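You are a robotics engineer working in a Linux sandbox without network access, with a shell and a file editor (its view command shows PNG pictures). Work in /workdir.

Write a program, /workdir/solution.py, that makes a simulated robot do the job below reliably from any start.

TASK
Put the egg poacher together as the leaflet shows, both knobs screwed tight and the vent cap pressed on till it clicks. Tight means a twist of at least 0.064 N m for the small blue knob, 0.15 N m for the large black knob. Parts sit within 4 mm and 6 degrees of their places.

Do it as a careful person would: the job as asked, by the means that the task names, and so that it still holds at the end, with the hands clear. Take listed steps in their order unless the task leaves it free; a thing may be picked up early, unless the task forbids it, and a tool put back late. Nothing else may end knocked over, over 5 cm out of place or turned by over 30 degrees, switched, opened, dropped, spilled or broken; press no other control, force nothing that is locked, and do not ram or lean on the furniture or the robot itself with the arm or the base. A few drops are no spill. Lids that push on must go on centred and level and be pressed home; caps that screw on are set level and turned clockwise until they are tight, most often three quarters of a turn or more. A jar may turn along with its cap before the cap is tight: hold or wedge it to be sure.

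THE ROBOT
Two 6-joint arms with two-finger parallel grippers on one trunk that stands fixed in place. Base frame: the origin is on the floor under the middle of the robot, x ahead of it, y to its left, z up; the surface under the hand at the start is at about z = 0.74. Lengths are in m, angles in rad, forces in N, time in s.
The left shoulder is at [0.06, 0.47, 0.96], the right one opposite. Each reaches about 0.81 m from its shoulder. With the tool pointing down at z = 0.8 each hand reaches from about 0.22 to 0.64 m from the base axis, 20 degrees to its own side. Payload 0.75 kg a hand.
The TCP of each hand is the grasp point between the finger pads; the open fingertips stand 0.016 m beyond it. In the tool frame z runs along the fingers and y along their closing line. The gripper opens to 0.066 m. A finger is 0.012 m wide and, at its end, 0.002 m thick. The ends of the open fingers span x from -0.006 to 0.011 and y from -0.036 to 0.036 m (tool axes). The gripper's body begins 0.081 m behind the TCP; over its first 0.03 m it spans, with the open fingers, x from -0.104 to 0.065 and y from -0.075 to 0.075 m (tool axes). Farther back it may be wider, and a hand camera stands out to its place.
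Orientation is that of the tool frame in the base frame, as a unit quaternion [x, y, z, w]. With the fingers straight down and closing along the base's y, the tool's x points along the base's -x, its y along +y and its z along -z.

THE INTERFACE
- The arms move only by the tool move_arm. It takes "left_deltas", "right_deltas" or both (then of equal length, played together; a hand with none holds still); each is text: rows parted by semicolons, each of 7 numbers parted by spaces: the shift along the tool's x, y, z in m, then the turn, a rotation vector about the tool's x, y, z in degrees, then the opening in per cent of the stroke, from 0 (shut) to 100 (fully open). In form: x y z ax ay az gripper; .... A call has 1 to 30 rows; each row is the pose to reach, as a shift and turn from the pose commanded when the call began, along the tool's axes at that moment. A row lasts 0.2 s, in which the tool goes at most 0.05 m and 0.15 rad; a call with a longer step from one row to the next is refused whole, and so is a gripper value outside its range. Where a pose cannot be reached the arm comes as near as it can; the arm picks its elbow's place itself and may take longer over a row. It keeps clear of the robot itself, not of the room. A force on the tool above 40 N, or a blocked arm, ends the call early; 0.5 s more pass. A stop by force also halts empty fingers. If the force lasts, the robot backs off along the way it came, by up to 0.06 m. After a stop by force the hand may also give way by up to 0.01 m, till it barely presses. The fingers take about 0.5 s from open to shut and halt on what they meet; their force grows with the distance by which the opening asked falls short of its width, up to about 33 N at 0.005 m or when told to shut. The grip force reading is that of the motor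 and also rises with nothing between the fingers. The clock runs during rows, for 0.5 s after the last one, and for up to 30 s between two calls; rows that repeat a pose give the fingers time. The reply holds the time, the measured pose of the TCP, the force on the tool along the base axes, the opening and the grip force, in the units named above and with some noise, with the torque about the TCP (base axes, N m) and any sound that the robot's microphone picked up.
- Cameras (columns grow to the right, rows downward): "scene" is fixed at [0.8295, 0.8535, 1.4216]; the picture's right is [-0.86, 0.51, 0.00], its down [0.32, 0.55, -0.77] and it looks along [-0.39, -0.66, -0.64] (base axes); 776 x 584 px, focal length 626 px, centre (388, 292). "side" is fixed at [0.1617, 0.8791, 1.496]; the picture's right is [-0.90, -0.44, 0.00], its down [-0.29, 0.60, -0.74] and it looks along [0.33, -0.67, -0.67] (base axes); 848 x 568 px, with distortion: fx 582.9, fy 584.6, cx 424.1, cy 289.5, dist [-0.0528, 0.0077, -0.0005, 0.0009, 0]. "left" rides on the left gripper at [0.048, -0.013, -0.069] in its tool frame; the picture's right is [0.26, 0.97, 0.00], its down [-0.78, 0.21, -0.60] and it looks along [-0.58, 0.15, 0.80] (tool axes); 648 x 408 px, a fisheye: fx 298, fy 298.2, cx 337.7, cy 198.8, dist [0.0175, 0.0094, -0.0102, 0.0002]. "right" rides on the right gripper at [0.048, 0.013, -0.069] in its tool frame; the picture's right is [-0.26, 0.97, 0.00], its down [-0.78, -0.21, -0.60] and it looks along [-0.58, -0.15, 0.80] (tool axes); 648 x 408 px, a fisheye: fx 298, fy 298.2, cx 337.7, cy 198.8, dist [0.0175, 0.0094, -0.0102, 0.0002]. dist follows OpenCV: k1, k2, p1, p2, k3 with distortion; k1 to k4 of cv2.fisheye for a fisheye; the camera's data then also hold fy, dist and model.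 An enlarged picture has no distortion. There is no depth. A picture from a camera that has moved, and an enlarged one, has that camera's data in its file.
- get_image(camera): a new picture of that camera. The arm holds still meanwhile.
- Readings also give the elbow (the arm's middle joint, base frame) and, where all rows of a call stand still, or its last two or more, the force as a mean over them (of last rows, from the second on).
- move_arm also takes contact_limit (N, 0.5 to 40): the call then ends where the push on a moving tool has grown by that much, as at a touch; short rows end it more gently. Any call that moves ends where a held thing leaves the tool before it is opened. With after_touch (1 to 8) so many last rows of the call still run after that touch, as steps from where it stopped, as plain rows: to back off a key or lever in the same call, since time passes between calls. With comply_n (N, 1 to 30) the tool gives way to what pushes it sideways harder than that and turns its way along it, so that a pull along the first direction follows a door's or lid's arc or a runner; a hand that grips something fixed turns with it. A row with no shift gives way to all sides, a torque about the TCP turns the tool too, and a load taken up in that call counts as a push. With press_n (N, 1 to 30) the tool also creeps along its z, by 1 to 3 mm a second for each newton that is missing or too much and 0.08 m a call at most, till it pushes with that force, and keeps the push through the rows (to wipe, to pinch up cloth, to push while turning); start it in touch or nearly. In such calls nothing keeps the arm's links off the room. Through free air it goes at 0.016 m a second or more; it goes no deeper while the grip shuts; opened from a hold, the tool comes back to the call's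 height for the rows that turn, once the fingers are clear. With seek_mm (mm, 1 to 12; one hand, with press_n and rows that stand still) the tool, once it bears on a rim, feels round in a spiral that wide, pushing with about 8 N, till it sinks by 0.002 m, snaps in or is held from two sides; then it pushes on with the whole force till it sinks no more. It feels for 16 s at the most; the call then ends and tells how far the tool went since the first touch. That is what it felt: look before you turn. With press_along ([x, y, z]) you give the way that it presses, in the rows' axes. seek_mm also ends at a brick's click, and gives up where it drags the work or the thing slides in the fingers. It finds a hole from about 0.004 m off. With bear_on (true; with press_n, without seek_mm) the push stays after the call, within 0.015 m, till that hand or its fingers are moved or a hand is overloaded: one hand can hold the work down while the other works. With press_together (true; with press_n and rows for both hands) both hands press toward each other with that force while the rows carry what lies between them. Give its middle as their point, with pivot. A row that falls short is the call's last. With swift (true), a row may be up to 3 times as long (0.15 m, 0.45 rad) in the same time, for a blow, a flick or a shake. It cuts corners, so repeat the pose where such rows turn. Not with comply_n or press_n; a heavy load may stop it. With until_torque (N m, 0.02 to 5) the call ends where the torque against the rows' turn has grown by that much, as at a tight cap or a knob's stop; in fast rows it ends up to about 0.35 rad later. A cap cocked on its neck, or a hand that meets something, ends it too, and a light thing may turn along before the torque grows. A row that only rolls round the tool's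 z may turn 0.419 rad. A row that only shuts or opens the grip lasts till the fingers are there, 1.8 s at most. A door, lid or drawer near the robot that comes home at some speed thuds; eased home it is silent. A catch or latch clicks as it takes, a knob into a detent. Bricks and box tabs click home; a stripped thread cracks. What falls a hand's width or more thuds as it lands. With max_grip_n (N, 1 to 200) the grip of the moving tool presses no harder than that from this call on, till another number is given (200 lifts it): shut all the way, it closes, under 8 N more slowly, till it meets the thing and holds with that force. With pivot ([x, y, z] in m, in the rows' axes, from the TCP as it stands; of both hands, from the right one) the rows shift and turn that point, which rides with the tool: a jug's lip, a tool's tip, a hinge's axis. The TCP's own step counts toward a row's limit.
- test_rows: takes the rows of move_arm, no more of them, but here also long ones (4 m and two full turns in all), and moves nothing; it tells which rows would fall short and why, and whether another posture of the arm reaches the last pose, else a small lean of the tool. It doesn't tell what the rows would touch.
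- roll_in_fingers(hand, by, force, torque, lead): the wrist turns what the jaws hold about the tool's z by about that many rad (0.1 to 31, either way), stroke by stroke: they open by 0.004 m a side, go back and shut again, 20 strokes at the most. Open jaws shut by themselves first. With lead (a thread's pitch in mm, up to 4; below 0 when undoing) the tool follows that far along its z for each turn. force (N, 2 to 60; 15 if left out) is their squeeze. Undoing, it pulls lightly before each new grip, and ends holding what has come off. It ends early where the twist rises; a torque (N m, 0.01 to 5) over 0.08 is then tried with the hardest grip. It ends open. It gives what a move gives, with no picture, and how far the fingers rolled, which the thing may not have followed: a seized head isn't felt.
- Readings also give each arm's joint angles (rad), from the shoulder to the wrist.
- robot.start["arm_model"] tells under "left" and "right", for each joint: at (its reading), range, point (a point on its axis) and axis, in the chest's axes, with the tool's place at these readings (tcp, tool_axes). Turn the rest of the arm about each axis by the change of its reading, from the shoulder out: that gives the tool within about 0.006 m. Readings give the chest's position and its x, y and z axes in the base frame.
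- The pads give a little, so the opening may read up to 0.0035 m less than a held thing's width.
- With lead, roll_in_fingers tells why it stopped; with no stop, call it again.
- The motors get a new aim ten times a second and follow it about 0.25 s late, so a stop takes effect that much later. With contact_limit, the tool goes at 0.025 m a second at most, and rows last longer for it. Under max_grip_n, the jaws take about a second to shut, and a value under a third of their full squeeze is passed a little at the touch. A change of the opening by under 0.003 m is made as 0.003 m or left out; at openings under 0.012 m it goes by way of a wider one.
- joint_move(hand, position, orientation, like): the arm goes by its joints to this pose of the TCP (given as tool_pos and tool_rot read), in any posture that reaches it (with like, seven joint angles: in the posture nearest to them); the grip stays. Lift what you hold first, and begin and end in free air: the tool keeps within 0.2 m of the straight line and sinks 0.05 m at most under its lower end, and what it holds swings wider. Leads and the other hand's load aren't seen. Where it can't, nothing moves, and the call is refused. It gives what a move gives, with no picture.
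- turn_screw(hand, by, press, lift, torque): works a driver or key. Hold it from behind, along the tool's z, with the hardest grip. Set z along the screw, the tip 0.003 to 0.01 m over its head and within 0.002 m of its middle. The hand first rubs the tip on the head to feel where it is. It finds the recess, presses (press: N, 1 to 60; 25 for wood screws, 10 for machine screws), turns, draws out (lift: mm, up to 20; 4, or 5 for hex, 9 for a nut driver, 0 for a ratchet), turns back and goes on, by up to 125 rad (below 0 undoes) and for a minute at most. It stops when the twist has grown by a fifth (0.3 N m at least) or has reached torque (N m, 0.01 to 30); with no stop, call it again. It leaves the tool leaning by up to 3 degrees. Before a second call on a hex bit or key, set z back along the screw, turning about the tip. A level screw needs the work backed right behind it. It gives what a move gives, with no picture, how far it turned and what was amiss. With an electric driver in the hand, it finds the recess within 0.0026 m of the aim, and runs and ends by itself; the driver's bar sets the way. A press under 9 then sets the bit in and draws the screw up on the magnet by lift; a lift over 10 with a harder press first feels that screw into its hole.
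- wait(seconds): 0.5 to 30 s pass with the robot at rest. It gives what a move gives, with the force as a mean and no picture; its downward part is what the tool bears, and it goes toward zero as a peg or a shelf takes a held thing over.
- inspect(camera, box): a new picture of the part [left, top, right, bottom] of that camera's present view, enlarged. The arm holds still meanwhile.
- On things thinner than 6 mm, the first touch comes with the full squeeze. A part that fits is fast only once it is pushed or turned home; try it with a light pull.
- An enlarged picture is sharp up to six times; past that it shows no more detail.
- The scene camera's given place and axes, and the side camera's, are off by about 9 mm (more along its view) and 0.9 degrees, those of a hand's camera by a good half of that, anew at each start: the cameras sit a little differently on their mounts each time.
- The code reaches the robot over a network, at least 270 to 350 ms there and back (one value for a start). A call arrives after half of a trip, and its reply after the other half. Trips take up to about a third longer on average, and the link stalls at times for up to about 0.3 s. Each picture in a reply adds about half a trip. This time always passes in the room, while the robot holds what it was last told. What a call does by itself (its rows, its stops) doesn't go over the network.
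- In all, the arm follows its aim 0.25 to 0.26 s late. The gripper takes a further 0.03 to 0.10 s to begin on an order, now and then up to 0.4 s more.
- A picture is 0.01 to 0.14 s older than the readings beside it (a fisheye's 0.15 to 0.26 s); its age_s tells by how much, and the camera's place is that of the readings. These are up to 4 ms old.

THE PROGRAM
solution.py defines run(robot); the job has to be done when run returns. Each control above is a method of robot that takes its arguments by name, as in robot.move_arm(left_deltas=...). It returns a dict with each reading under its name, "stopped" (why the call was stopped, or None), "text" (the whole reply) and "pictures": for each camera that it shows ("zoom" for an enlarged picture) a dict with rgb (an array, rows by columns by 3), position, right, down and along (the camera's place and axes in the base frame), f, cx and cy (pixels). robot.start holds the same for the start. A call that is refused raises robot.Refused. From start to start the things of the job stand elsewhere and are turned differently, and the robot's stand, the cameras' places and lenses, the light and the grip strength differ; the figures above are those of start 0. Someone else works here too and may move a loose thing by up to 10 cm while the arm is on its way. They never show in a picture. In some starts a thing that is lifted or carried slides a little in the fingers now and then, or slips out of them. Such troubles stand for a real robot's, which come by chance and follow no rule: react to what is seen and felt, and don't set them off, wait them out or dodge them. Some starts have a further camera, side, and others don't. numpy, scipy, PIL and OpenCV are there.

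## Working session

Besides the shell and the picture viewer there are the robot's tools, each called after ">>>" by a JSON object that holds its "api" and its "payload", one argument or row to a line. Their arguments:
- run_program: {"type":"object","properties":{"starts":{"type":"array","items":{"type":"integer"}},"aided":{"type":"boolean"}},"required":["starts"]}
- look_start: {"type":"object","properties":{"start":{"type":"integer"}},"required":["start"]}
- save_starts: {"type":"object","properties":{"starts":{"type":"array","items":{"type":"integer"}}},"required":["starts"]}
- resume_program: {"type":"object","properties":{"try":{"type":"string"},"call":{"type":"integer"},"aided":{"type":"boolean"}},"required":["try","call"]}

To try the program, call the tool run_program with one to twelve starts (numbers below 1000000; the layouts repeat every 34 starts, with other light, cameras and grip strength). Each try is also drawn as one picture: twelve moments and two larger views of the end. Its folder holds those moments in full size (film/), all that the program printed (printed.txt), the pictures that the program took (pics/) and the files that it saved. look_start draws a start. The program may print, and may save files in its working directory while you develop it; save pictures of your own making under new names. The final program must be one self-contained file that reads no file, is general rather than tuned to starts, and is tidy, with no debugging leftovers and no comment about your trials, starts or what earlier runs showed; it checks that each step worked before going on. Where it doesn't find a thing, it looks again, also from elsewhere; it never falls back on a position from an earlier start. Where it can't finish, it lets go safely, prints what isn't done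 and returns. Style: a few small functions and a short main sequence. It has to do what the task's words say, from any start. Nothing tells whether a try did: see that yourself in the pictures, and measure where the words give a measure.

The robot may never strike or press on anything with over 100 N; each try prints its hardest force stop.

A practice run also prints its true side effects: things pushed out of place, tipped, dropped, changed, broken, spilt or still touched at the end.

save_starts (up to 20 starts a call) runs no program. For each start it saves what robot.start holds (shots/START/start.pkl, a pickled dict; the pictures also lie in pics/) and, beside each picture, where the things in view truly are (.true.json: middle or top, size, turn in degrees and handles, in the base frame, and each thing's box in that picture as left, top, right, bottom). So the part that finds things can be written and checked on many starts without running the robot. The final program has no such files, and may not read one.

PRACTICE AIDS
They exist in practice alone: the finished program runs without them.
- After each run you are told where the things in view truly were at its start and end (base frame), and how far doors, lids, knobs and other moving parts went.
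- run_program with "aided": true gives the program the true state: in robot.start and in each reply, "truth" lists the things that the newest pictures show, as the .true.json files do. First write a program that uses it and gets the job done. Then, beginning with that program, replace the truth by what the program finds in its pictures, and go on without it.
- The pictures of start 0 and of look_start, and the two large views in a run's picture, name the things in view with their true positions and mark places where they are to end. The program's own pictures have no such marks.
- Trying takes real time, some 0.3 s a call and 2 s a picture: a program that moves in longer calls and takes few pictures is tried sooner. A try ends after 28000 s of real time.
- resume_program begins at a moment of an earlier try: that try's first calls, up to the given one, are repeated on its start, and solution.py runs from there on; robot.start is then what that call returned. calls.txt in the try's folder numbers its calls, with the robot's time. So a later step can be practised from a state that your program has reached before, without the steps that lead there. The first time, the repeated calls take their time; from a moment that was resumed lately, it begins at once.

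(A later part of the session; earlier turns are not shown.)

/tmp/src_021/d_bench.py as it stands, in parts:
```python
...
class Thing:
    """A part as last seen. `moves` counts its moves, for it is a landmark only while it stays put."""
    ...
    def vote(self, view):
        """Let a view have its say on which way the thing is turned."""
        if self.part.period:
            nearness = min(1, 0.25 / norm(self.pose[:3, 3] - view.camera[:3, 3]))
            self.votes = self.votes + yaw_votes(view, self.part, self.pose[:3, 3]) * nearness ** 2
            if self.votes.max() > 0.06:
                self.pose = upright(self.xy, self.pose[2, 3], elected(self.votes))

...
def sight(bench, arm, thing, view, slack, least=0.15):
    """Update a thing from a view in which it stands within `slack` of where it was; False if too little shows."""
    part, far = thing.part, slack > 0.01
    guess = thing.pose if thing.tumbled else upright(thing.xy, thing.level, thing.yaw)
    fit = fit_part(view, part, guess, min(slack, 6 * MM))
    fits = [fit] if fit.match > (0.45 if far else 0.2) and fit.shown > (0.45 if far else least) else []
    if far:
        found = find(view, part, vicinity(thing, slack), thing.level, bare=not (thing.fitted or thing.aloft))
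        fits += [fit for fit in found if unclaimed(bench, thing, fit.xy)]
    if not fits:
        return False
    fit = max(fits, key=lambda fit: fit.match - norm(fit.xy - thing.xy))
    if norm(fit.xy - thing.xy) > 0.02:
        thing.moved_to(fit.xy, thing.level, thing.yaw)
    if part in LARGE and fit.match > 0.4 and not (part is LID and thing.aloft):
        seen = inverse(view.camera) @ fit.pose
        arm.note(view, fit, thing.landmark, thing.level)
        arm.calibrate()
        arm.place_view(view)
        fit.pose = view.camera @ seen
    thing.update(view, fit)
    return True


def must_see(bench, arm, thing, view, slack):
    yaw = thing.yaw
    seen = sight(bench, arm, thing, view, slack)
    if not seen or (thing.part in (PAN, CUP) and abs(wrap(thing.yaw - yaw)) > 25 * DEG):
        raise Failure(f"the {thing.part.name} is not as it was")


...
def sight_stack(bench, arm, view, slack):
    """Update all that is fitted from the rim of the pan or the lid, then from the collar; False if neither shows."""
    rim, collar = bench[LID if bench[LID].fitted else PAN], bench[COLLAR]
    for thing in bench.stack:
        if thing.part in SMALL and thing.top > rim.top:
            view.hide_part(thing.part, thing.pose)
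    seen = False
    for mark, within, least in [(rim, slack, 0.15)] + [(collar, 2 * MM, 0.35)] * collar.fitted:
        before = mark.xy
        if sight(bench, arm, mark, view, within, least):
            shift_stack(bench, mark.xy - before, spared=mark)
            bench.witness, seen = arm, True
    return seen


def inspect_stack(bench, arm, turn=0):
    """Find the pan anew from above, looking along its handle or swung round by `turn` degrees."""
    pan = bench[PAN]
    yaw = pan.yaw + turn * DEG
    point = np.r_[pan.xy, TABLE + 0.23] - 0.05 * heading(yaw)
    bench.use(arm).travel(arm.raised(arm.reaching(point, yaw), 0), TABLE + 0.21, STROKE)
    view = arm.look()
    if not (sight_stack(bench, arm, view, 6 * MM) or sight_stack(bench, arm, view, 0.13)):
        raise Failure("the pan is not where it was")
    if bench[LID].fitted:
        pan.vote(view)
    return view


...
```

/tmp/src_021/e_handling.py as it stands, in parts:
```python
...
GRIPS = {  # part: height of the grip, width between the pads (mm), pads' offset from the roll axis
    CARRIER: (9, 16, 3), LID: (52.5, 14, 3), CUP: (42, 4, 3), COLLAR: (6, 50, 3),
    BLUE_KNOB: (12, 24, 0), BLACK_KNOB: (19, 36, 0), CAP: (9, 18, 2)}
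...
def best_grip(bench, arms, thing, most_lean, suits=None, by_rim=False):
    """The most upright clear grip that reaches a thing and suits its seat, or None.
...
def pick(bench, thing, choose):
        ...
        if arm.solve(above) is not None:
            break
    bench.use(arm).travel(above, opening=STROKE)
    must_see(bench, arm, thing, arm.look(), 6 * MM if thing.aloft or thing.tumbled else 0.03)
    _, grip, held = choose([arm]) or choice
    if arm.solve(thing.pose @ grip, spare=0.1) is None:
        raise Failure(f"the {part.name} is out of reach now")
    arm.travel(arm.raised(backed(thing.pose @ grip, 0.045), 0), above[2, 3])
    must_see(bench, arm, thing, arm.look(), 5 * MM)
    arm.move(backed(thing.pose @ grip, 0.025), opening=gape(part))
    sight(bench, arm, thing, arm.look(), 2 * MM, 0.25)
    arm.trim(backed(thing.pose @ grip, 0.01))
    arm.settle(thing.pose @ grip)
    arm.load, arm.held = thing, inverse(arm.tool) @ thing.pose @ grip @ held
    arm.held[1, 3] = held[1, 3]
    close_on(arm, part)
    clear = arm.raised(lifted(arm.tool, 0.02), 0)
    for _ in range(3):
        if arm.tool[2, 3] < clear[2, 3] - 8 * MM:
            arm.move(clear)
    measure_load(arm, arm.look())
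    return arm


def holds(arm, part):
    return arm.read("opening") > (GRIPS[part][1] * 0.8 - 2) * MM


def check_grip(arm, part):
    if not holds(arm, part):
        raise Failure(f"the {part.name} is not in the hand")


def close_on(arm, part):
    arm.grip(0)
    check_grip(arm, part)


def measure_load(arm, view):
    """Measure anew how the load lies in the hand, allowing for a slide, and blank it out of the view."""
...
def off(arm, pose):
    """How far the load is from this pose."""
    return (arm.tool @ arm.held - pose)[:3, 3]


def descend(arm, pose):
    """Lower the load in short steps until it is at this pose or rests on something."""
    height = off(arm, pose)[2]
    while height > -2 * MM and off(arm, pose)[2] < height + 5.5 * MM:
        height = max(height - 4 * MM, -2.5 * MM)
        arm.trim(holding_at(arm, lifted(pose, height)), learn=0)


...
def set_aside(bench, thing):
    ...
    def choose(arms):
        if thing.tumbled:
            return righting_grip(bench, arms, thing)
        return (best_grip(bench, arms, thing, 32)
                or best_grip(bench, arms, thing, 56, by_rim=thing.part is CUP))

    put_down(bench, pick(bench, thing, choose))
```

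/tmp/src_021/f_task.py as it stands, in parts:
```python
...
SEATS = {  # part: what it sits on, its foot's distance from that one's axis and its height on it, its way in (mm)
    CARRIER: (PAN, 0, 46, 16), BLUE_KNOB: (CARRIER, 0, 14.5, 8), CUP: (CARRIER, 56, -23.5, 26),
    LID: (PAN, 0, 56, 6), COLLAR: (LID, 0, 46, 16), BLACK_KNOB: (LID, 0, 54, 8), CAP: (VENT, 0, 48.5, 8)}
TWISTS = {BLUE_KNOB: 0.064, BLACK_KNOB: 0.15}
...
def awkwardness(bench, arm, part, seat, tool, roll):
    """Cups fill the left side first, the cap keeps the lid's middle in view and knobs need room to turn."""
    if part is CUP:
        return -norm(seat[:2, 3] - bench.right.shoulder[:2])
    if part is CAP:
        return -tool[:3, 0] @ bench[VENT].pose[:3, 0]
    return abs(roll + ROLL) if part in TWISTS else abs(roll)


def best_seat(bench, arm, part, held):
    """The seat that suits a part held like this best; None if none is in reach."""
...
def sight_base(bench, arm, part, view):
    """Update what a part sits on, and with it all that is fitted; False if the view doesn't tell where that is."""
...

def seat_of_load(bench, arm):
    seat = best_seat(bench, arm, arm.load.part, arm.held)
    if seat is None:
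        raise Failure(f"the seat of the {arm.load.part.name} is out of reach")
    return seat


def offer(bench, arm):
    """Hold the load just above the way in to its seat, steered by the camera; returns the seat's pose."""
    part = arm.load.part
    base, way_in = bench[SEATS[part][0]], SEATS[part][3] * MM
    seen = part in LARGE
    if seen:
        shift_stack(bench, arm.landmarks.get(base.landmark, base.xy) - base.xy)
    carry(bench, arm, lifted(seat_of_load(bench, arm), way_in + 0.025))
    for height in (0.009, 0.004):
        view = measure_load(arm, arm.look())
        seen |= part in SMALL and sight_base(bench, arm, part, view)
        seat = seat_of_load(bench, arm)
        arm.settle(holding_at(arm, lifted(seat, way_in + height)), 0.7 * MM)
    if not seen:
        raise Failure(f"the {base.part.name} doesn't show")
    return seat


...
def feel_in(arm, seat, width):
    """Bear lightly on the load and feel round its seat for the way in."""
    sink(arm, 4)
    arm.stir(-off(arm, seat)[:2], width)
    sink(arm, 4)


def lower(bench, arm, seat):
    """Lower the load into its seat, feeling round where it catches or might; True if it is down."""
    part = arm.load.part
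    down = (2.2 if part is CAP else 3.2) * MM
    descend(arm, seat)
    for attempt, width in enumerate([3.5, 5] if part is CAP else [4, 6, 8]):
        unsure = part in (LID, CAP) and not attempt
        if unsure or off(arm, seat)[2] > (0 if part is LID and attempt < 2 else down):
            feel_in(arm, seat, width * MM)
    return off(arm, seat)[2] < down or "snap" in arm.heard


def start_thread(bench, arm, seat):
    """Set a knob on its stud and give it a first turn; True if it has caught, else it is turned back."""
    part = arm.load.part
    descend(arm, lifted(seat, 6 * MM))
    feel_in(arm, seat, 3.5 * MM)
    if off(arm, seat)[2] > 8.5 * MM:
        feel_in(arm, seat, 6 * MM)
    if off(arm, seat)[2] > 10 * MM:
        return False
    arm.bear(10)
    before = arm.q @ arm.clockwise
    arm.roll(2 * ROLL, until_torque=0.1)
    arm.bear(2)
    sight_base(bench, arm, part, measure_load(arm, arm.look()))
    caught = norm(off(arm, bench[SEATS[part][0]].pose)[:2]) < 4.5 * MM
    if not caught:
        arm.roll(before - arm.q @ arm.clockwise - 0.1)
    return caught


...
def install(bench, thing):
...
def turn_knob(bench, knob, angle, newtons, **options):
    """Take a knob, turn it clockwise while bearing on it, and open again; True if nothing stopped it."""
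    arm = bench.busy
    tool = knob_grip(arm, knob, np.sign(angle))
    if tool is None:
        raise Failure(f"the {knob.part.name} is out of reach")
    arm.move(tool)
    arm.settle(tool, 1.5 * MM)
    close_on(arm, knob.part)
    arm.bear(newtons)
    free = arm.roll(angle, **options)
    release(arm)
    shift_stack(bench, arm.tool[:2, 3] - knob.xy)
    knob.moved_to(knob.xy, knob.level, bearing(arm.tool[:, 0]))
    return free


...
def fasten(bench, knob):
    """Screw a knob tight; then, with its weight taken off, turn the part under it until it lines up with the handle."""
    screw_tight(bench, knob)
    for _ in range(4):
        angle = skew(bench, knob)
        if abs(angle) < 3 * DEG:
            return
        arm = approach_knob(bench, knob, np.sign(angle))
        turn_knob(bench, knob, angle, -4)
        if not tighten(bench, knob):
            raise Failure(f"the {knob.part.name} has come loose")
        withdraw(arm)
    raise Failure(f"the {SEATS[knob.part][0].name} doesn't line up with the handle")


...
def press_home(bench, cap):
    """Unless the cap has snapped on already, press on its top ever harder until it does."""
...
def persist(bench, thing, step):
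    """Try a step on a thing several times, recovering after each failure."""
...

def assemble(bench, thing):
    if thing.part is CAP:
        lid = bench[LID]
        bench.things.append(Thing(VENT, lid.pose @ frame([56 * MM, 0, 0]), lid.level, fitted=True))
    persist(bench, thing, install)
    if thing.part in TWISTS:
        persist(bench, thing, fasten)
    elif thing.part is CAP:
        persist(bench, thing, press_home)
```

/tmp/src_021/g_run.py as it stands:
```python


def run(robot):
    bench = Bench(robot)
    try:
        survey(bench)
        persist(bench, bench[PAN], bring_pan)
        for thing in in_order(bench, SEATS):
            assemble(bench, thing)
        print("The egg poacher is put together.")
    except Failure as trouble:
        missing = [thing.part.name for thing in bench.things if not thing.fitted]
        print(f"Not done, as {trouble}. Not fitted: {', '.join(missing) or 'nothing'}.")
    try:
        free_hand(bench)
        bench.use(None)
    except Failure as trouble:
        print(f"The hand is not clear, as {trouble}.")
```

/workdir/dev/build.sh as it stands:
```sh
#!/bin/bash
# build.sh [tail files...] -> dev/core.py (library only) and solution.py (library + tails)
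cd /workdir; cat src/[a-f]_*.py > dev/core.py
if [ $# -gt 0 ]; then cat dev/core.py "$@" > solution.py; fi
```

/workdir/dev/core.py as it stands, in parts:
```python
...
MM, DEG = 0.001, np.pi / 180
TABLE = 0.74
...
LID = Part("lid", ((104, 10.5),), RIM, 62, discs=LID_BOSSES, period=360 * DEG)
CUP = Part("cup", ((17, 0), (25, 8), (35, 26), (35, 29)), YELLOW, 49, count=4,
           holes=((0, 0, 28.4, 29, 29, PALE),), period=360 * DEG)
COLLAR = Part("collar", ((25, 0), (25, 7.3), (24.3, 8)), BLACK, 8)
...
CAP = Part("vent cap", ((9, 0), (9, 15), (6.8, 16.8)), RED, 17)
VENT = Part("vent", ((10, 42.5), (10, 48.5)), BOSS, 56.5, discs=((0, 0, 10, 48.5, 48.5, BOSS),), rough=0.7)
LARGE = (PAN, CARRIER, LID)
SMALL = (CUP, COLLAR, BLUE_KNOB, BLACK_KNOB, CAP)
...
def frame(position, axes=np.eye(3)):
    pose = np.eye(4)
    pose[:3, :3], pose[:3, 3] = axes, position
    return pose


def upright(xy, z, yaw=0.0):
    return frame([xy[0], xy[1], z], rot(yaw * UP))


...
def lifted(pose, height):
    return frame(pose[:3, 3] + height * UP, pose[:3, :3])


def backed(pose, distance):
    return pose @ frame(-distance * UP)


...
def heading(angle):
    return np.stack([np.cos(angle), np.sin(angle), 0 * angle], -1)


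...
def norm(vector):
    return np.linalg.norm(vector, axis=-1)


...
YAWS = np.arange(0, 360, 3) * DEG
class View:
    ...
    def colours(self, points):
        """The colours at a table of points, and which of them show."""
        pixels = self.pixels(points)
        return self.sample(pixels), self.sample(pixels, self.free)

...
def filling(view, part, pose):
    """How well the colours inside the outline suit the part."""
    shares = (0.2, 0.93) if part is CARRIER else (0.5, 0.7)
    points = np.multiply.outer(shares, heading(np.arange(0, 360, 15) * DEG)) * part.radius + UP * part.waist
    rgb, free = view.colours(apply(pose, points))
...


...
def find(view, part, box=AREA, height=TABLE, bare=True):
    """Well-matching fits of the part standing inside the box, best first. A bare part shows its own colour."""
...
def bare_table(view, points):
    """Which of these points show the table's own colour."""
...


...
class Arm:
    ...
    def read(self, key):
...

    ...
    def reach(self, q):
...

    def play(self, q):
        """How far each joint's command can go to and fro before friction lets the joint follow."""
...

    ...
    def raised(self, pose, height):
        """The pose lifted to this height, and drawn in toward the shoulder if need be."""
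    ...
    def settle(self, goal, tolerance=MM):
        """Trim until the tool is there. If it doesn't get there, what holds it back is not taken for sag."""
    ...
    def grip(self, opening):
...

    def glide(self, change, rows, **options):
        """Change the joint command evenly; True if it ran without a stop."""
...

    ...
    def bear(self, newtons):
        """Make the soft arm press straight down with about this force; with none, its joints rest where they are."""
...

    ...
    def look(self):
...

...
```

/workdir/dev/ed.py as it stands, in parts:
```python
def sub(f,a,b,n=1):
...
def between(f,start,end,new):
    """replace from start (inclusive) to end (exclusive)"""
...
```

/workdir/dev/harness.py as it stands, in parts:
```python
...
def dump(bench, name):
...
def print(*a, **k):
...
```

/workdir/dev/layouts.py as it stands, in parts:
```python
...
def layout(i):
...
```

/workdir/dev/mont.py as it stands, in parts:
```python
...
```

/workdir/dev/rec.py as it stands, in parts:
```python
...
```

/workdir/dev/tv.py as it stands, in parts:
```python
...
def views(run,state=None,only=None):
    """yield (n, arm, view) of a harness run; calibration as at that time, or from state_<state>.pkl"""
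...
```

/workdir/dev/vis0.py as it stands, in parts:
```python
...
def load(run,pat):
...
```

```bash
cd /workdir; cat /tmp/sv.py; cat dev/harness.py | head -150; cat dev/x9.py; cat dev/ed.py
```

```text
import sys; sys.path.insert(0,'/workdir/dev')
from cache17 import *
for run in sys.argv[1:]:
    V=[v for v in records(run,only=range(0,30))]
    parts=[part for part in LARGE + SMALL for _ in range(part.count)]
    s=int(run.split('start')[-1]); S=pickle.load(open(f'{run}/state_survey.pkl','rb'))
    V=[v for n,a,v in views(run,state='survey',only=range(0,30))]
    T=identify(V,parts); tr=layout(s); o=[]
    for t in T:
        n,c,y=min((x for x in tr if x[0]==KEY[t.part]),key=lambda x:norm(x[1]-t.xy))
        o.append('%s %.0f%s'%(n,1000*norm(c-t.xy),'/%.0f(%.2f)'%(np.degrees(wrap(t.yaw-y,t.part.period)),t.votes.max()) if t.part.period else ''))
    print(s,len(T),' '.join(sorted(o)),flush=True)


# ---------------------------------------------------------------- dev harness
import sys, pickle, traceback, time
sys.path.insert(0, '/workdir/dev')
from rec import Rec
from layouts import conv, layout, SHORT as LONG
np.set_printoptions(precision=1, suppress=True, linewidth=200)
SHORT = dict(pan=PAN, carrier=CARRIER, lid=LID, cup=CUP, collar=COLLAR, blue=BLUE_KNOB, black=BLACK_KNOB, cap=CAP)
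_look = Arm.look
def look_and_save(self):
    view = _look(self)
    n = self.robot.n
    cv2.imwrite(f'i{n:04d}.png', view.lens['rgb'][:, :, ::-1])
    self.robot.note(view=n, arm=self.name, q=view.q, opening=view.opening, error=self.error.copy(), spread=self.error_spread.copy(), mount=self.mount, white=self.white)
    return view
Arm.look = look_and_save
def say(robot, *a): print(f'[{robot.n}]', *a, flush=True)
def dump(bench, name):
    arms = [{k: (v and bench.things.index(v) if k == 'load' else v) for k, v in a.__dict__.items() if k not in ('robot', 'reading')} for a in bench.arms]
    things = [{**t.__dict__, 'part': t.part.name} for t in bench.things]
    n = bench.left.robot.n
    pickle.dump(dict(arms=arms, things=things, busy=bench.busy and bench.busy.name, n=n, places=getattr(bench, 'places', None), room=getattr(bench, 'room', None), reserved=bench.reserved), open(f'state_{name}.pkl', 'wb'))
    log('checkpoint', name)
def restore(robot, name):
    import glob
    S = [(pickle.load(open(f, 'rb')), f) for f in sorted(glob.glob(f'/workdir/runs/*/state_{name}.pkl'), reverse=True)]
    s, f = min(S, key=lambda s: round(sum(abs(a['q'] - np.array(robot.start[a['name'] + '_joint angles'])[JOINTS]).sum() for a in s[0]['arms']), 3))
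    print('restored', f, s['n']); bench = Bench.__new__(Bench); arms = []
    reply = robot.wait(seconds=0.5); robot.n = s['n'] + 1
    for d in s['arms']:
        a = Arm.__new__(Arm); a.__dict__.update(d); a.robot = robot; a.reading = reply; arms.append(a)
    bench.left, bench.right = bench.arms = tuple(arms); parts = {p.name: p for p in (*SHORT.values(), VENT)}
    bench.things = [Thing(**{k: v for k, v in {**t, 'part': parts[t['part']]}.items() if k in Thing.__dataclass_fields__}) for t in s['things']]
    bench.busy = {a.name: a for a in arms}.get(s['busy']); bench.witness = None
    bench.places, bench.room, bench.reserved = s.get('places'), s.get('room'), s.get('reserved')
    for a in arms: a.load = None if a.load is None else bench.things[a.load]
    G.bench = bench
    return bench
def true_things(robot):
    t = robot.start['truth']; t = t['things'] if isinstance(t, dict) else t
    return [Thing(SHORT[n], upright(c, TABLE, y)) for n, c, y in conv(t) if n in SHORT]
def guarded(robot, main):
    G.robot = robot = Rec(robot)
    try: main(robot)
    except Exception: traceback.print_exc(file=sys.stdout)
    finally: robot.save()
def tr(robot, reply=None):
    """short truth from a fresh look"""
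    t = (reply or robot.get_image(camera='scene')).get('truth'); t = t['things'] if isinstance(t, dict) else t
    return t
def brief(things, *names):
    return ' | '.join(f"{t['name'].split()[-1]} {np.array(t['centre']) * 1000} y{t['yaw']} t{t['tilt']}" for t in things if any(n in t['name'] for n in names))
def force(arm): return np.array(arm.reading.get(arm.name + '_mean force', arm.read('force')))
class G: robot = None; bench = None; quiet = False
NAME = {v: k for k, v in SHORT.items()}
HALF = dict(pan=31, carrier=11.25, lid=31, cup=24.5, collar=4, blue=10.5, black=14.5, cap=8.5)
def truth_now():
    out = {}
    for _, _, r in G.robot.log[::-1][:60]:
        for t in r.get('truth') or []:
            if LONG.get(t['name']) in SHORT and (LONG[t['name']] not in out or out[LONG[t['name']]][0] is r): out.setdefault(LONG[t['name']], [r]).append(t)
    return {k: v[1:] for k, v in out.items()}
NAME[VENT] = 'vent'
def true_of(part, xy):
    if part is VENT:
        t = true_of(LID, xy); return t and (t[0] + 56 * heading(np.radians(t[1])), t[1], t[2])
    ts = truth_now().get(NAME[part])
    if not ts: return None
    t = min(ts, key=lambda t: norm(conv([t])[0][1] - xy)); n, c, y = conv([t])[0]
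    return np.r_[c * 1000, t['centre'][2] * 1000 - 740 - HALF[n]], t['yaw'], t['tilt']
def vs_truth(part, pose):
    t = true_of(part, pose[:2, 3])
    if t is None: return ''
    o = f"err {(pose[:3, 3] - TABLE * UP) * 1000 - t[0]}"
    if part.period: o += ' yaw %.0f' % np.degrees(wrap(bearing(pose[:, 0]) - t[1] * DEG, part.period))
    return o + (f' TILT {t[2]}' if t[2] > 1 else '')
def vs_seat(part, xy):
    base, radius, height, _ = SEATS[part]; t, b = true_of(part, xy), true_of(base, xy)
    if t is None or b is None: return ''
    turns = [b[1] + 45 + 90 * k for k in range(4)] if part is CUP else [b[1]]
    turn = min(turns, key=lambda a: norm(t[0] - b[0] - radius * heading(np.radians(a))))
    o = f"TRUE off seat {t[0] - b[0] - radius * heading(np.radians(turn)) - height * UP} tilt {t[2]}"
    return o + (' yaw %.0f' % np.degrees(wrap((t[1] - turn) * DEG, part.period)) if part.period else '')
def extra(arm):
    return ' '.join(l for l in arm.reading['text'].split('\n') if not l.startswith(('left_', 'right_', 'time_s', 'chest', 'truth', 'left joints', 'right joints', 'stops so')))[:330]
def log(*a):
    with open('log.txt', 'a') as f: print(f'[{G.robot.n}]', *a, file=f)
    if str(a[0]).startswith(('TROUBLE', 'GAVE', 'DONE', 'CRASH')): print(f'[{G.robot.n}]', *a, flush=True)
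def wrapped(name, after, owner=None):
    f = getattr(owner, name) if owner else globals()[name]
    def g(*a, **k):
        r = f(*a, **k)
        try: after(r, *a, **k)
        except Exception: traceback.print_exc(file=sys.stdout)
        return r
    setattr(owner, name, g) if owner else globals().__setitem__(name, g)
G.fits = []
def remember(r, *a, **k): G.fit = r; G.fits = G.fits[-5:] + [r]
wrapped('fit_edges', remember)
_update = Thing.update
def update(self, view, fit): G.used = fit; _update(self, view, fit)
Thing.update = update
def after_sight(ok, bench, arm, thing, view, slack, least=0):
    f = G.used if ok else G.fit
    log(' sight', arm.name[0], thing.part.name, 'slack %.0f' % (slack * 1000), ok, 'm %.2f s %.2f' % (f.match, f.shown), vs_truth(thing.part, thing.pose), 'votes %.2f' % np.max(thing.votes) if thing.part.period else '')
wrapped('sight', after_sight)
_measure = measure_load
def measure_load(arm, view):
    before = arm.held; G.robot.note(load=arm.load.part.name, held=arm.held); G.fits = []; r = _measure(arm, view)
    if not G.fits: G.fits = [fit_part(view, LID, arm.tool @ arm.held, MM)]
    f = G.fits[0]
    log(' load', arm.name[0], arm.load.part.name, 'open %.1f' % (1000 * arm.read('opening')), 'm', '/'.join('%.2f' % f.match for f in G.fits), 's %.2f' % f.shown, 'change', twist_between(before, inverse(arm.tool) @ f.pose if arm.load.part is LID else arm.held) * [1000, 1000, 1000, 57, 57, 57], vs_truth(arm.load.part, arm.tool @ arm.held)); return r
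wrapped('pick', lambda arm, bench, thing, choose: log('PICKED', arm.name, thing.part.name, 'lean %.0f' % np.degrees(np.arccos(min(1, -arm.tool[2, 2])))))
def after_offer(seat, bench, arm):
    log('OFFERED', arm.load.part.name, 'believed', (arm.tool @ arm.held - seat)[:3, 3] * 1000, vs_seat(arm.load.part, seat[:2, 3])); G.seat = seat; G.part = arm.load.part
wrapped('offer', after_offer)
def state(arm):
    part = arm.load.part
    if G.seat is None or G.part is not part: return vs_truth(part, arm.tool @ arm.held)
    return f"bel {(arm.tool @ arm.held - G.seat)[:3, 3] * 1000} {vs_seat(part, G.seat[:2, 3])} F {force(arm).round()} op {1000 * arm.read('opening'):.1f}"
G.seat = None
wrapped('stir', lambda r, arm, m, w: log('  stir', w, state(arm)), Arm)
wrapped('bear', lambda r, arm, n: arm.load and log('  bear', n, state(arm)), Arm)
wrapped('descend', lambda r, arm, seat: log('  descended', state(arm)))
wrapped('release', lambda r, arm: arm.load and log('  released', state(arm)))
wrapped('set_aside', lambda r, bench, thing: log('SET ASIDE', thing.part.name, thing.xy * 1000, vs_truth(thing.part, thing.pose)))
wrapped('see_posture', lambda r, bench, thing, views: log('POSTURE', thing.part.name, r, 'tilt %.0f head %.0f' % (np.degrees(np.arccos(thing.pose[2, 2].clip(-1, 1))), np.degrees(bearing(thing.pose[:, 2]))), 'middle', apply(thing.pose, thing.part.height * MM / 2 * UP) * 1000, 'TRUE', [(np.array(t['centre']) * 1000, t['tilt']) for t in truth_now().get(NAME[thing.part], [])]))
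wrapped('note_fall', lambda r, bench, arm: log('FELL', arm.load.part.name, arm.load.pose[:3, 3] * 1000, vs_truth(arm.load.part, arm.load.pose)))
wrapped('drag_pan', lambda r, bench, pan: log('DRAGGED', pan.xy * 1000, vs_truth(PAN, pan.pose)))
def after_install(r, bench, thing):
    log('INSTALLED', thing.part.name, vs_seat(thing.part, thing.xy), 't %.0f' % bench.busy.reading['time_s']); G.seat = None; dump(bench, f'{NAME[thing.part]}{sum(t.fitted for t in bench.things)}')
wrapped('install', after_install)
_take = Arm.take_in
def take_in(self, reply):
    _take(self, reply)
    if G.robot and extra(self).strip() and not G.quiet: log('  !', extra(self)[:200])
Arm.take_in = take_in
def which(robot):
    pan = [x for x in conv(robot.start['truth']) if x[0] in ('pan', 'carrier', 'lid')]
    return min(range(34), key=lambda i: sum(norm(c - x[1]) for n, c, y in layout(i) for x in pan if x[0] == n))
def angles(arm, knob):
    k, b, p = (true_of(x, knob.xy) for x in (knob.part, SEATS[knob.part][0], PAN))
    return 'q6 %.0f lag %.0f Tz %.2f Fz %.0f op %.1f knob %.0f base %.0f pan %.0f z %.1f hand %s' % (np.degrees(arm.q @ arm.clockwise), 1000 * (arm.command - arm.q) @ arm.clockwise, arm.read('ft_torque')[2], force(arm)[2], 1000 * arm.read('opening'), k[1], b[1], p[1], k[0][2] - b[0][2] - SEATS[knob.part][2], (arm.tool[:3, 3] - TABLE * UP) * 1000 - k[0]) + (f' TILT {b[2]}' if b[2] > 1 else '')
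def after_glide(r, arm, change, rows, **o):
    if rows == 30:
        knob = arm.load or min((t for t in G.bench.things if t.part in TWISTS), key=lambda t: norm(t.pose[:3, 3] - arm.tool[:3, 3]))
        log('  turned %.0f' % np.degrees(change @ arm.clockwise), o, 'free' if r else 'STOP', angles(arm, knob))
wrapped('glide', after_glide, Arm)
def whole(bench):
_run = run
def main(robot):
    _run(robot)
    if robot.start.get('truth'): log('END', 't %.0f' % G.bench.left.reading['time_s'], whole(G.bench))
def run(robot): guarded(robot, main)
def sub(f,a,b,n=1):
    f='/workdir/'+f; s=open(f).read(); assert s.count(a)>=1,(f,a[:80]); assert n==0 or s.count(a)==1,('many',f,a[:80]); open(f,'w').write(s.replace(a,b))
def between(f,start,end,new):
    """replace from start (inclusive) to end (exclusive)"""
    f='/workdir/'+f; s=open(f).read(); assert s.count(start)==1,(f,start,s.count(start)); i=s.index(start); j=len(s) if end is None else s.index(end,i+1); open(f,'w').write(s[:i]+new+s[j:])
```

```bash
cd /workdir; sed -n 150,200p dev/harness.py; cat > /tmp/fix22.py <<'EOF'
import sys; sys.path.insert(0,'/workdir/dev')
from ed import *
F='src/f_task.py'; E='src/e_handling.py'; D='src/d_bench.py'
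# A lid
between(F,'def lower(bench, arm, seat):','def start_thread','''def lower(bench, arm, seat):
    """Lower the load into its seat, feeling round where it catches or might; True if it is down.

    The lid is left to sink the last bit by itself, so that the hand doesn't shake the cups through it.
    """
    part = arm.load.part
    seat, down = lifted(seat, 5.5 * MM * (part is LID)), (2.2 if part is CAP else 3.2) * MM
    descend(arm, seat)
    for attempt, width in enumerate([3.5, 5] if part is CAP else [4, 6, 8]):
        if off(arm, seat)[2] > down or (part in (COLLAR, CAP) and not attempt):
            feel_in(arm, seat, width * MM)
    return off(arm, seat)[2] < down or "snap" in arm.heard


def on_stud(bench, arm):
    """Whether the held knob stays on its stud's axis while the waist pushes it to either side."""
    part, offsets = arm.load.part, []
    push = np.eye(6)[0] * (4 * MM / arm.reach(arm.q) + arm.play(arm.q)[0] / 2)
    for change in (push, -2 * push):
        arm.glide(change, 3)
        sight_base(bench, arm, part, measure_load(arm, arm.look()))
        offsets.append(off(arm, bench[SEATS[part][0]].pose)[:2])
    arm.glide(push, 3)
    return norm(offsets).max() < 4.5 * MM and norm(offsets[0] - offsets[1]) < 3.5 * MM


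''')
sub(F,'''    sight_base(bench, arm, part, measure_load(arm, arm.look()))
    caught = norm(off(arm, bench[SEATS[part][0]].pose)[:2]) < 4.5 * MM
''','''    caught = on_stud(bench, arm)
''')
sub(F,'''    part = arm.load.part
    descend(arm, lifted(seat, 6 * MM))''','''    descend(arm, lifted(seat, 6 * MM))''')
# B re-install
sub(F,'''    close_on(arm, knob.part)
    arm.bear(newtons)''','''    close_on(arm, knob)
    arm.bear(newtons)''')
sub(E,'    close_on(arm, part)\n    clear','    close_on(arm, thing)\n    clear')
sub(E,'''def close_on(arm, part):
    arm.grip(0)
    check_grip(arm, part)''','''def close_on(arm, thing):
    arm.grip(0)
    thing.fitted &= holds(arm, thing.part)
    check_grip(arm, thing.part)''')
sub(E,'''    return arm.read("opening") > (GRIPS[part][1] * 0.8 - 2) * MM''','''    return bool(arm.read("opening") > (GRIPS[part][1] * 0.8 - 2) * MM)''')
sub(D,'''    seen = sight(bench, arm, thing, view, slack)
    if not seen or''','''    seen = sight(bench, arm, thing, view, slack)
    thing.fitted &= seen
    if not seen or''')
between(F,'def assemble(bench, thing):',None,'''def assemble(bench, thing):
    """Set a thing in its seat, unless it is there already, and make it fast."""
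    if thing.part is CAP and bench.things[-1].part is not VENT:
        lid = bench[LID]
        bench.things.append(Thing(VENT, lid.pose @ frame([56 * MM, 0, 0]), lid.level, fitted=True))
    if not thing.fitted:
        install(bench, thing)
    if thing.part in TWISTS:
        fasten(bench, thing)
    elif thing.part is CAP:
        press_home(bench, thing)


''')
sub('src/g_run.py','assemble(bench, thing)','persist(bench, thing, assemble)')
# D
sub(E,'''    must_see(bench, arm, thing, arm.look(), 5 * MM)
''','''    must_see(bench, arm, thing, arm.look(), 5 * MM)
    arm.settle(arm.raised(backed(thing.pose @ grip, 0.045), 0), 3 * MM)
''')
# E
sub(D,'''    fits = [fit] if fit.match > (0.45 if far else 0.2) and fit.shown > (0.45 if far else least) else []''',
'''    fits = [fit] if fit.match > (0.45 if far or fit.shown < 0.15 else 0.2) and fit.shown > (0.45 if far else least) else []''')
sub(D,'[(rim, slack, 0.15)]','[(rim, slack, 0.05)]')
# F
sub(F,'''    """Cups fill the left side first, the cap keeps the lid's middle in view and knobs need room to turn."""
    if part is CUP:
        return -norm(seat[:2, 3] - bench.right.shoulder[:2])''','''    """Cups fill the left side first, the cap keeps the lid's middle in view and knobs need room to turn."""
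    if part is CUP:
        over = arm.load is not None and norm(off(arm, seat)[:2]) < 0.035
        return -norm(seat[:2, 3] - bench.right.shoulder[:2]) - over''')
sub(F,'''def seat_of_load(bench, arm):
    seat = best_seat(bench, arm, arm.load.part, arm.held)
    if seat is None:''','''def seat_of_load(bench, arm, within=1.0):
    seat = best_seat(bench, arm, arm.load.part, arm.held)
    if seat is None or norm(off(arm, seat)[:2]) > within:''')
sub(F,'''        seat = seat_of_load(bench, arm)
''','''        seat = seat_of_load(bench, arm, 0.05)
''')
# G
sub(D,'''    if bench[LID].fitted:
        pan.vote(view)''','''    if bench[LID].fitted:
        pan.pose = upright(bench[LID].xy, bench[LID].pose[2, 3] - bench[LID].level + TABLE, pan.yaw)
        pan.vote(view)''')
sub(F,'abs(angle) < 3 * DEG','abs(angle) < 2.5 * DEG')
# H
sub(E,'''        return (best_grip(bench, arms, thing, 32)
                or best_grip(bench, arms, thing, 56, by_rim=thing.part is CUP))''','''        return (best_grip(bench, arms, thing, 32)
                or (thing.part is CUP and best_grip(bench, arms, thing, 56, by_rim=True))
                or best_grip(bench, arms, thing, 56))''')
EOF
python3 /tmp/fix22.py; diff -r /tmp/src_021 src | grep -c '^[<>]'; grep -n "close_on" dev/*.py | head; cat dev/cache17.py | head -40; ls -la /tmp/views_02*.pkl
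```

```text
def whole(bench):
    return ' ; '.join(f"{NAME[t.part]} {vs_seat(t.part, t.xy)[14:]}" for t in bench.stack if t.part not in (PAN, VENT)) + f" ; pan {true_of(PAN, WORK)[0][:2]}"
def after_square(r, bench, knob):
    log('FASTENED', whole(bench)); dump(bench, 'fastened_' + NAME[knob.part])
wrapped('fasten', after_square)
def after_skew(r, bench, knob):
    b, p = (true_of(x, knob.xy) for x in (SEATS[knob.part][0], PAN))
    log('SKEW believed %.1f true %.0f' % (np.degrees(r), np.degrees(wrap((b[1] - p[1]) * DEG, SEATS[knob.part][0].period))), 'pan', vs_truth(PAN, bench[PAN].pose), 'votes %.2f %.2f' % (np.max(bench[PAN].votes), np.max(bench[SEATS[knob.part][0]].votes)))
wrapped('skew', after_skew)
wrapped('start_thread', lambda r, bench, arm, seat: log('CAUGHT' if r else 'MISSED', off(arm, bench[SEATS[arm.load.part][0]].pose)[:2] * 1000, state(arm)))
wrapped('lower', lambda r, bench, arm, seat: log('DOWN' if r else 'MISSED', state(arm)))
wrapped('sink', lambda r, arm, n: arm.load or log('  pressed', n, 'F', force(arm).round(), vs_seat(CAP, arm.tool[:2, 3]), 'tip', (apply(arm.tool, np.array([3.5, 0, 15.8]) * MM) - G.bench[CAP].pose[:3, 3]) * 1000))
wrapped('press_home', lambda r, bench, cap: log('PRESSED', vs_seat(CAP, cap.xy)))
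wrapped('screw_tight', lambda r, bench, knob: (log('TIGHT', angles(bench.busy, knob)), dump(bench, 'tight_' + NAME[knob.part])))
wrapped('survey', lambda r, bench: (dump(bench, 'survey'), [log('  ', t.part.name, vs_truth(t.part, t.pose)) for t in bench.things]))
wrapped('bring_pan', lambda r, bench, pan: dump(bench, 'dragged'))
_init = Bench.__init__
def bench_init(self, robot): _init(self, robot); G.bench = self
Bench.__init__ = bench_init
def print(*a, **k):
    import builtins; builtins.print(*a, **k)
    if 'file' not in k and 'flush' not in k and G.robot:
        tb = traceback.extract_tb(sys.exc_info()[2]); log('SAID', *a, '@', '>'.join(f.name for f in tb if f.name != 'g'))
72
dev/core.py:1242:    close_on(arm, part)
dev/core.py:1260:def close_on(arm, part):
dev/core.py:1659:    close_on(arm, knob.part)
dev/mock.py:43:Arm.holding=lambda s,q:q; Arm.play=lambda s,q:np.zeros(6); Arm.send=send; Arm.bear=lambda s,n:s.send([s.command]*2); Thing.vote=lambda *a:None; core.close_on=lambda a,p:a.grip(0)
"""Cache views of runs with truth and load notes."""
import sys; sys.path.insert(0,'/workdir/dev')
from tv import *
from layouts import SHORT as LONG
HALF = dict(pan=31, carrier=11.25, lid=31, cup=24.5, collar=4, blue=10.5, black=14.5, cap=8.5)
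def truths(v):
    out=[]
    for t in v.truth or []:
        if LONG.get(t['name']) in P:
            n,c,y=conv([t])[0]; out.append((n,np.r_[c,t['centre'][2]-HALF[n]*MM],y,t['tilt']))
    return out
def records(run,only=None):
    L=pickle.load(open(f'{run}/log.pkl','rb')); loads={}; last=None
    for name,k,r in L:
        if name=='note' and 'view' in k: last=k['view']
        if name=='note' and 'load' in k: loads[last]=(k['load'],k['held'])
    for n,a,v in views(run,only=only):
        v.n,v.run,v.load,v.true,v.arm=n,run[5:],loads.get(n),truths(v),a.name
        yield v
BY={p.name:p for p in P.values()}; KEY={p:k for k,p in P.items()}
-rw-r--r-- 1 agent agent 61087543 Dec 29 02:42 /tmp/views_020.pkl
-rw-r--r-- 1 agent agent 54727900 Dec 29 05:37 /tmp/views_021.pkl
```

```bash
cd /workdir; export OMP_NUM_THREADS=1; bash dev/build.sh; ls -d runs/* | wc -l; ls runs/*/state_survey.pkl | wc -l; sed -n 1,45p dev/tv.py; df -h /workdir /tmp | tail -2
```

```text
89
60
"""Offline helpers."""
import sys,pickle,glob,time; sys.path.insert(0,'/workdir/dev')
from core import *; from layouts import layout,conv; from mont import mont
np.set_printoptions(precision=1,suppress=True,linewidth=200)
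P=dict(pan=PAN,carrier=CARRIER,lid=LID,cup=CUP,collar=COLLAR,blue=BLUE_KNOB,black=BLACK_KNOB,cap=CAP)
class Fake:
    def __init__(s,i): s.start=pickle.load(open(f'/workdir/shots/{i}/start.pkl','rb'))
def canvas(v,s=1,mask=True):
    im=v.lens['rgb'][:,:,::-1].copy()
    if mask:
        e=cv2.morphologyEx(v.free,cv2.MORPH_GRADIENT,np.ones((2,2)))>0; im[e]=(160,0,160)
    return cv2.resize(im,None,fx=s,fy=s,interpolation=cv2.INTER_CUBIC)
def dots(im,v,X,col=(0,0,255),s=1):
    for u in v.pixels(X):
        x,y=int(round((u[0]+.5)*s-.5)),int(round((u[1]+.5)*s-.5))
        if 0<=x<im.shape[1] and 0<=y<im.shape[0]: im[y:y+2,x:x+2]=col
def show(im,v,part,pose,col=(0,0,255),s=1,txt=None):
    dots(im,v,apply(pose,outline(part,v,pose)[0]),col,s)
    if txt: u=(v.pixels(pose[:3,3])*s).astype(int); cv2.putText(im,txt,(int(u[0]),int(u[1])),0,.45,col,1)
def replay(run,start):
    """yield (arm, picture) for the hand pictures of an old-format run"""
    L=pickle.load(open(f'{run}/log.pkl','rb')); r=Fake(start); A={h:Arm(r,h) for h in('left','right')}; last=None
    for h,a in A.items(): a.calibrate_mount(r.start['pictures'][h])
    for name,k,rep in L[1:]:
        if 'left_tool_pos' in rep: last=rep
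        if name=='get_image' and k['camera'] in A:
            f=glob.glob(f"{run}/i{rep['n']:03d}.png")
            if f:
                a=A[k['camera']]; a.take_in(last); p=dict(rep['pictures'][k['camera']]); p['rgb']=cv2.imread(f[0])[:,:,::-1].copy(); yield a,p,rep['n']
def views(run,state=None,only=None):
    """yield (n, arm, view) of a harness run; calibration as at that time, or from state_<state>.pkl"""
    L=pickle.load(open(f'{run}/log.pkl','rb')); s=int(run.rstrip('/').split('start')[-1].split('_')[0])
    r=Fake(s%34); 
    if 'arm_model' in L[0][2]:
        for h in('left','right'): L[0][2]['pictures'][h]['rgb']=r.start['pictures'][h]['rgb']
        r.start=L[0][2]
    A={h:Arm(r,h) for h in('left','right')}; S=state and pickle.load(open(state if '/' in state else f'{run}/state_{state}.pkl','rb'))
    for i,(name,k,rep) in enumerate(L):
        if name=='note' and 'view' in k and (only is None or k['view'] in only):
            a=A[k['arm']]; p=dict(L[i-1][2]['pictures'][a.name]); p['rgb']=cv2.imread(f"{run}/i{k['view']:04d}.png")[:,:,::-1].copy()
            a.error,a.error_spread,a.mount,a.white=k['error'],k['spread'],k['mount'],k['white']
            if S:
                d=[x for x in S['arms'] if x['name']==a.name][0]; a.error,a.error_spread=d['error'],d['error_spread']
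            a.q=k['q']; a.reading={a.name+'_opening':k['opening']}
            v=a.view_of(p); v.truth=L[i-1][2].get('truth'); v.tool=a.tool
/dev/vda        252G  4.4G   77G   6% /
/dev/vda        252G  4.4G   77G   6% /
```

```bash
cd /workdir; export OMP_NUM_THREADS=1; cat > /tmp/sv2.py <<'EOF'
import sys; sys.path.insert(0,'/workdir/dev')
from cache17 import *
out={}
for run in sys.argv[2:]:
    s=int(run.split('start')[-1]); S=pickle.load(open(f'{run}/state_survey.pkl','rb'))
    V=[v for n,a,v in views(run,state='survey',only=range(0,S['n']+1))]
    rec=[]
    for part in LARGE+SMALL:
        for i,v in enumerate(V):
            for f in find(v,part):
                ring=np.multiply.outer((part.radius+0.008,part.radius+0.018),heading(YAWS[::5]))+np.r_[f.xy,TABLE]
                rgb,free=v.colours(ring)
                rec.append(dict(part=KEY[part],view=i,xy=f.xy,match=f.match,shown=f.shown,dist=f.distance,fill=filling(v,part,f.pose),bare=bare_table(v,ring).sum()/(free.sum()+1)))
    out[run]=(layout(s),rec)
pickle.dump(out,open(sys.argv[1],'wb'))
EOF
R=($(ls runs/*/state_survey.pkl | xargs -n1 dirname)); echo ${R[@]} | sed 's/runs\///g'; time (python3 /tmp/sv2.py /tmp/sv_a.pkl ${R[@]:0:30} & python3 /tmp/sv2.py /tmp/sv_b.pkl ${R[@]:30}; wait)
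```

```text
009_start0 009_start1 009_start10 009_start14 009_start17 009_start21 009_start23 009_start27 009_start3 009_start30 009_start33 009_start5 010_start0 010_start10 017_start0 017_start1 017_start10 017_start13 017_start16 017_start2 017_start21 017_start23 017_start27 017_start30 017_start32 017_start5 019_start0 019_start1 019_start10 019_start13 019_start16 019_start2 019_start21 019_start23 019_start32 019_start5 020_start105 020_start109 020_start111 020_start114 020_start117 020_start119 020_start122 020_start124 020_start128 020_start129 020_start132 020_start133 021_start140 021_start142 021_start144 021_start147 021_start150 021_start154 021_start155 021_start160 021_start161 021_start164 021_start165 021_start169
real	5m38.728s
user	10m51.994s
sys	0m3.309s
```

```bash
cd /workdir; export OMP_NUM_THREADS=1; cat > /tmp/sv3.py <<'EOF'
import sys,pickle; import numpy as np
D={**pickle.load(open('/tmp/sv_a.pkl','rb')),**pickle.load(open('/tmp/sv_b.pkl','rb'))}
norm=lambda v:np.linalg.norm(v,axis=-1)
def q0(r): return r['match']**2*r['shown']*0.25/max(r['dist'],0.25)
V={'old':q0,'fill':lambda r:q0(r)*r['fill'],'fill2':lambda r:q0(r)*r['fill']**2,'bare':lambda r:q0(r)*r['fill']*(0.1+r['bare'])}
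for name,q in V.items():
    rows=[]
    for run,(tr,rec) in D.items():
        for part in set(r['part'] for r in rec)|{'cap'}:
            R=[r for r in rec if r['part']==part]
            T=[x for x in tr if x[0]==part]
            true=[sum(q(r) for r in R if norm(r['xy']-x[1])<0.025) for x in T]
            F=[(sum(q(r2) for r2 in R if norm(r2['xy']-r['xy'])<0.025),r) for r in R if all(norm(r['xy']-x[1])>0.03 for x in T)]
            if F:
                f,r=max(F,key=lambda a:a[0]); near=min(tr,key=lambda x:norm(x[1]-r['xy']))
                own=sum(q(r2) for r2 in rec if r2['part']==near[0] and norm(r2['xy']-near[1])<0.025)
                rows.append((f/(min(true)+1e-9),run[5:],part,round(min(true),2),round(f,2),near[0],int(1000*norm(near[1]-r['xy'])),round(own,2),(r['xy']*1000).round()))
            elif min(true)<0.15: rows.append((0.15/(min(true)+1e-9)/10,run[5:],part,round(min(true),2),'weak'))
    rows.sort(key=lambda r:-r[0]); print(name)
    for r in rows[:12]: print('  %.2f'%r[0],*r[1:])
EOF
python3 /tmp/sv3.py
```

```text
old
  429452766.53 009_start30 cup 0 0.43 cup 32 0.32 [419. 392.]
  1.10 021_start140 cap 0.09 0.1 cup 253 1.46 [181. 588.]
  0.96 009_start21 black 0.17 0.17 collar 15 1.65 [ 395. -641.]
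  0.94 017_start21 black 0.17 0.16 collar 14 1.72 [ 388. -640.]
  0.75 009_start23 black 0.18 0.14 collar 31 0.92 [ 550. -631.]
  0.71 009_start33 black 0.16 0.11 lid 188 0.92 [ 711. -178.]
  0.67 019_start21 black 0.24 0.16 collar 14 1.69 [ 389. -639.]
  0.61 009_start30 blue 0.71 0.43 blue 32 0.71 [291. -97.]
  0.54 009_start27 black 0.39 0.21 collar 17 1.85 [ 420. -545.]
  0.50 020_start111 cap 0.1 0.05 collar 201 0.91 [ 173. -185.]
  0.36 009_start30 cap 0.14 0.05 cup 242 0.32 [184. 492.]
  0.32 019_start23 black 0.35 0.11 collar 26 0.62 [ 549. -636.]
fill
  420688424.36 009_start30 cup 0 0.42 cup 32 0.31 [419. 392.]
  0.96 009_start21 black 0.17 0.16 collar 15 1.62 [ 395. -641.]
  0.94 017_start21 black 0.17 0.16 collar 14 1.69 [ 388. -640.]
  0.75 009_start23 black 0.18 0.13 collar 31 0.9 [ 550. -631.]
  0.71 009_start33 black 0.15 0.11 lid 188 0.57 [ 711. -178.]
  0.67 019_start21 black 0.24 0.16 collar 14 1.66 [ 389. -639.]
  0.61 009_start30 blue 0.69 0.43 blue 32 0.69 [291. -97.]
  0.54 009_start27 black 0.38 0.21 collar 17 1.81 [ 420. -545.]
  0.45 021_start140 cap 0.09 0.04 cup 253 1.43 [181. 588.]
  0.40 020_start111 cap 0.09 0.04 collar 201 0.89 [ 173. -185.]
  0.32 019_start23 black 0.34 0.11 collar 26 0.61 [ 549. -636.]
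  0.26 017_start23 black 0.36 0.1 collar 26 0.58 [ 550. -636.]
fill2
  412102946.31 009_start30 cup 0 0.41 cup 32 0.31 [419. 392.]
  0.96 009_start21 black 0.17 0.16 collar 15 1.58 [ 395. -641.]
  0.94 017_start21 black 0.16 0.16 collar 14 1.65 [ 388. -640.]
  0.75 009_start23 black 0.17 0.13 collar 31 0.88 [ 550. -631.]
  0.71 009_start33 black 0.15 0.11 lid 188 0.36 [ 711. -178.]
  0.67 019_start21 black 0.23 0.16 collar 14 1.62 [ 389. -639.]
  0.62 009_start30 blue 0.68 0.42 blue 32 0.68 [291. -97.]
  0.54 009_start27 black 0.37 0.2 collar 17 1.77 [ 420. -545.]
  0.32 020_start111 cap 0.09 0.03 collar 201 0.87 [ 173. -185.]
  0.32 019_start23 black 0.33 0.1 collar 26 0.59 [ 549. -636.]
  0.26 017_start23 black 0.36 0.09 collar 26 0.57 [ 550. -636.]
  0.22 017_start27 black 0.67 0.15 collar 14 1.77 [ 431. -549.]
bare
  355821133.93 009_start30 cup 0 0.36 cup 32 0.26 [419. 392.]
  0.83 009_start21 black 0.15 0.13 collar 15 1.69 [ 395. -641.]
  0.81 017_start21 black 0.15 0.12 collar 14 1.74 [ 388. -640.]
  0.67 009_start23 black 0.16 0.11 collar 31 0.97 [ 550. -631.]
  0.59 019_start21 black 0.21 0.13 collar 14 1.69 [ 389. -639.]
  0.56 009_start30 blue 0.71 0.4 blue 32 0.71 [291. -97.]
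  0.55 009_start33 black 0.15 0.08 lid 188 0.59 [ 711. -178.]
  0.48 009_start27 black 0.34 0.16 collar 17 1.93 [ 420. -545.]
  0.28 019_start23 black 0.3 0.09 collar 26 0.65 [ 549. -636.]
  0.24 021_start140 cap 0.08 0.02 cup 253 1.16 [181. 588.]
  0.23 017_start23 black 0.33 0.08 collar 26 0.62 [ 550. -636.]
  0.20 009_start10 black 0.26 0.05 black 101 0.26 [ 336. -150.]
```

```bash
cd /workdir; cat > /tmp/sv4.py <<'EOF'
import sys,pickle; import numpy as np
D={**pickle.load(open('/tmp/sv_a.pkl','rb')),**pickle.load(open('/tmp/sv_b.pkl','rb'))}
norm=lambda v:np.linalg.norm(v,axis=-1)
def q0(r): return r['match']**2*r['shown']*0.25/max(r['dist'],0.25)
V={'old':q0,'bare':lambda r:q0(r)*r['fill']*(0.1+r['bare']),'half':lambda r:q0(r)*(0.3+r['fill'])*(0.1+r['bare'])}
for name,q in V.items():
    rows=[]
    for run,(tr,rec) in D.items():
        if run.endswith('009_start30'): continue
        for n,c,y in tr:
            sc={p:sum(q(r) for r in rec if r['part']==p and norm(r['xy']-c)<0.03) for p in set(r['part'] for r in rec)}
            if n not in sc: continue
            own=sc.pop(n); p=max(sc,key=sc.get); rows.append((sc[p]/(own+1e-9),run[5:],n,round(own,2),p,round(sc[p],2)))
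    rows.sort(key=lambda r:-r[0]); print(name)
    for r in rows[:8]: print('  %.2f'%r[0],*r[1:])
print('min x',min(x[1][0] for tr,_ in D.values() for x in tr))
for p in('pan','carrier','lid','cup','collar','blue','black','cap'):
    R=[r for tr,rec in D.values() for r in rec if r['part']==p and any(x[0]==p and norm(x[1]-r['xy'])<0.025 for x in tr)]
    print(p,np.percentile([r['fill'] for r in R],[2,10,50]).round(2),np.percentile([r['bare'] for r in R],[2,10,50]).round(2))
EOF
python3 /tmp/sv4.py
```

```text
old
  0.45 009_start23 black 0.18 collar 0.08
  0.21 019_start32 collar 1.45 black 0.3
  0.18 019_start23 collar 0.62 black 0.11
  0.16 017_start23 collar 0.6 black 0.1
  0.13 017_start32 collar 1.64 black 0.22
  0.12 009_start10 pan 1.21 carrier 0.15
  0.12 009_start23 collar 0.92 black 0.11
  0.11 017_start13 collar 1.43 black 0.15
bare
  0.48 009_start23 black 0.16 collar 0.08
  0.16 019_start32 collar 1.54 black 0.24
  0.13 019_start23 collar 0.65 black 0.09
  0.12 017_start23 collar 0.62 black 0.08
  0.11 009_start27 black 0.34 collar 0.04
  0.10 017_start32 collar 1.74 black 0.17
  0.09 009_start23 collar 0.97 black 0.09
  0.08 009_start14 black 1.17 collar 0.09
half
  0.48 009_start23 black 0.21 collar 0.1
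  0.16 019_start32 collar 2.01 black 0.32
  0.13 019_start23 collar 0.85 black 0.11
  0.12 017_start23 collar 0.82 black 0.1
  0.12 009_start27 black 0.44 collar 0.05
  0.10 017_start32 collar 2.27 black 0.23
  0.09 009_start23 collar 1.27 black 0.11
  0.08 009_start14 black 1.53 collar 0.12
min x 0.22
pan [0.89 0.94 0.97] [0.2  0.32 0.49]
carrier [0.94 0.96 0.98] [0.73 0.96 0.97]
lid [0.44 0.54 0.7 ] [0.48 0.68 0.9 ]
cup [0.96 0.97 0.98] [0.47 0.61 0.67]
collar [0.96 0.98 0.98] [0.89 0.96 0.98]
blue [0.32 0.51 0.94] [0.79 0.82 0.88]
black [0.93 0.98 0.98] [0.78 0.78 0.84]
cap [0.96 0.97 0.98] [0.73 0.78 0.86]
```

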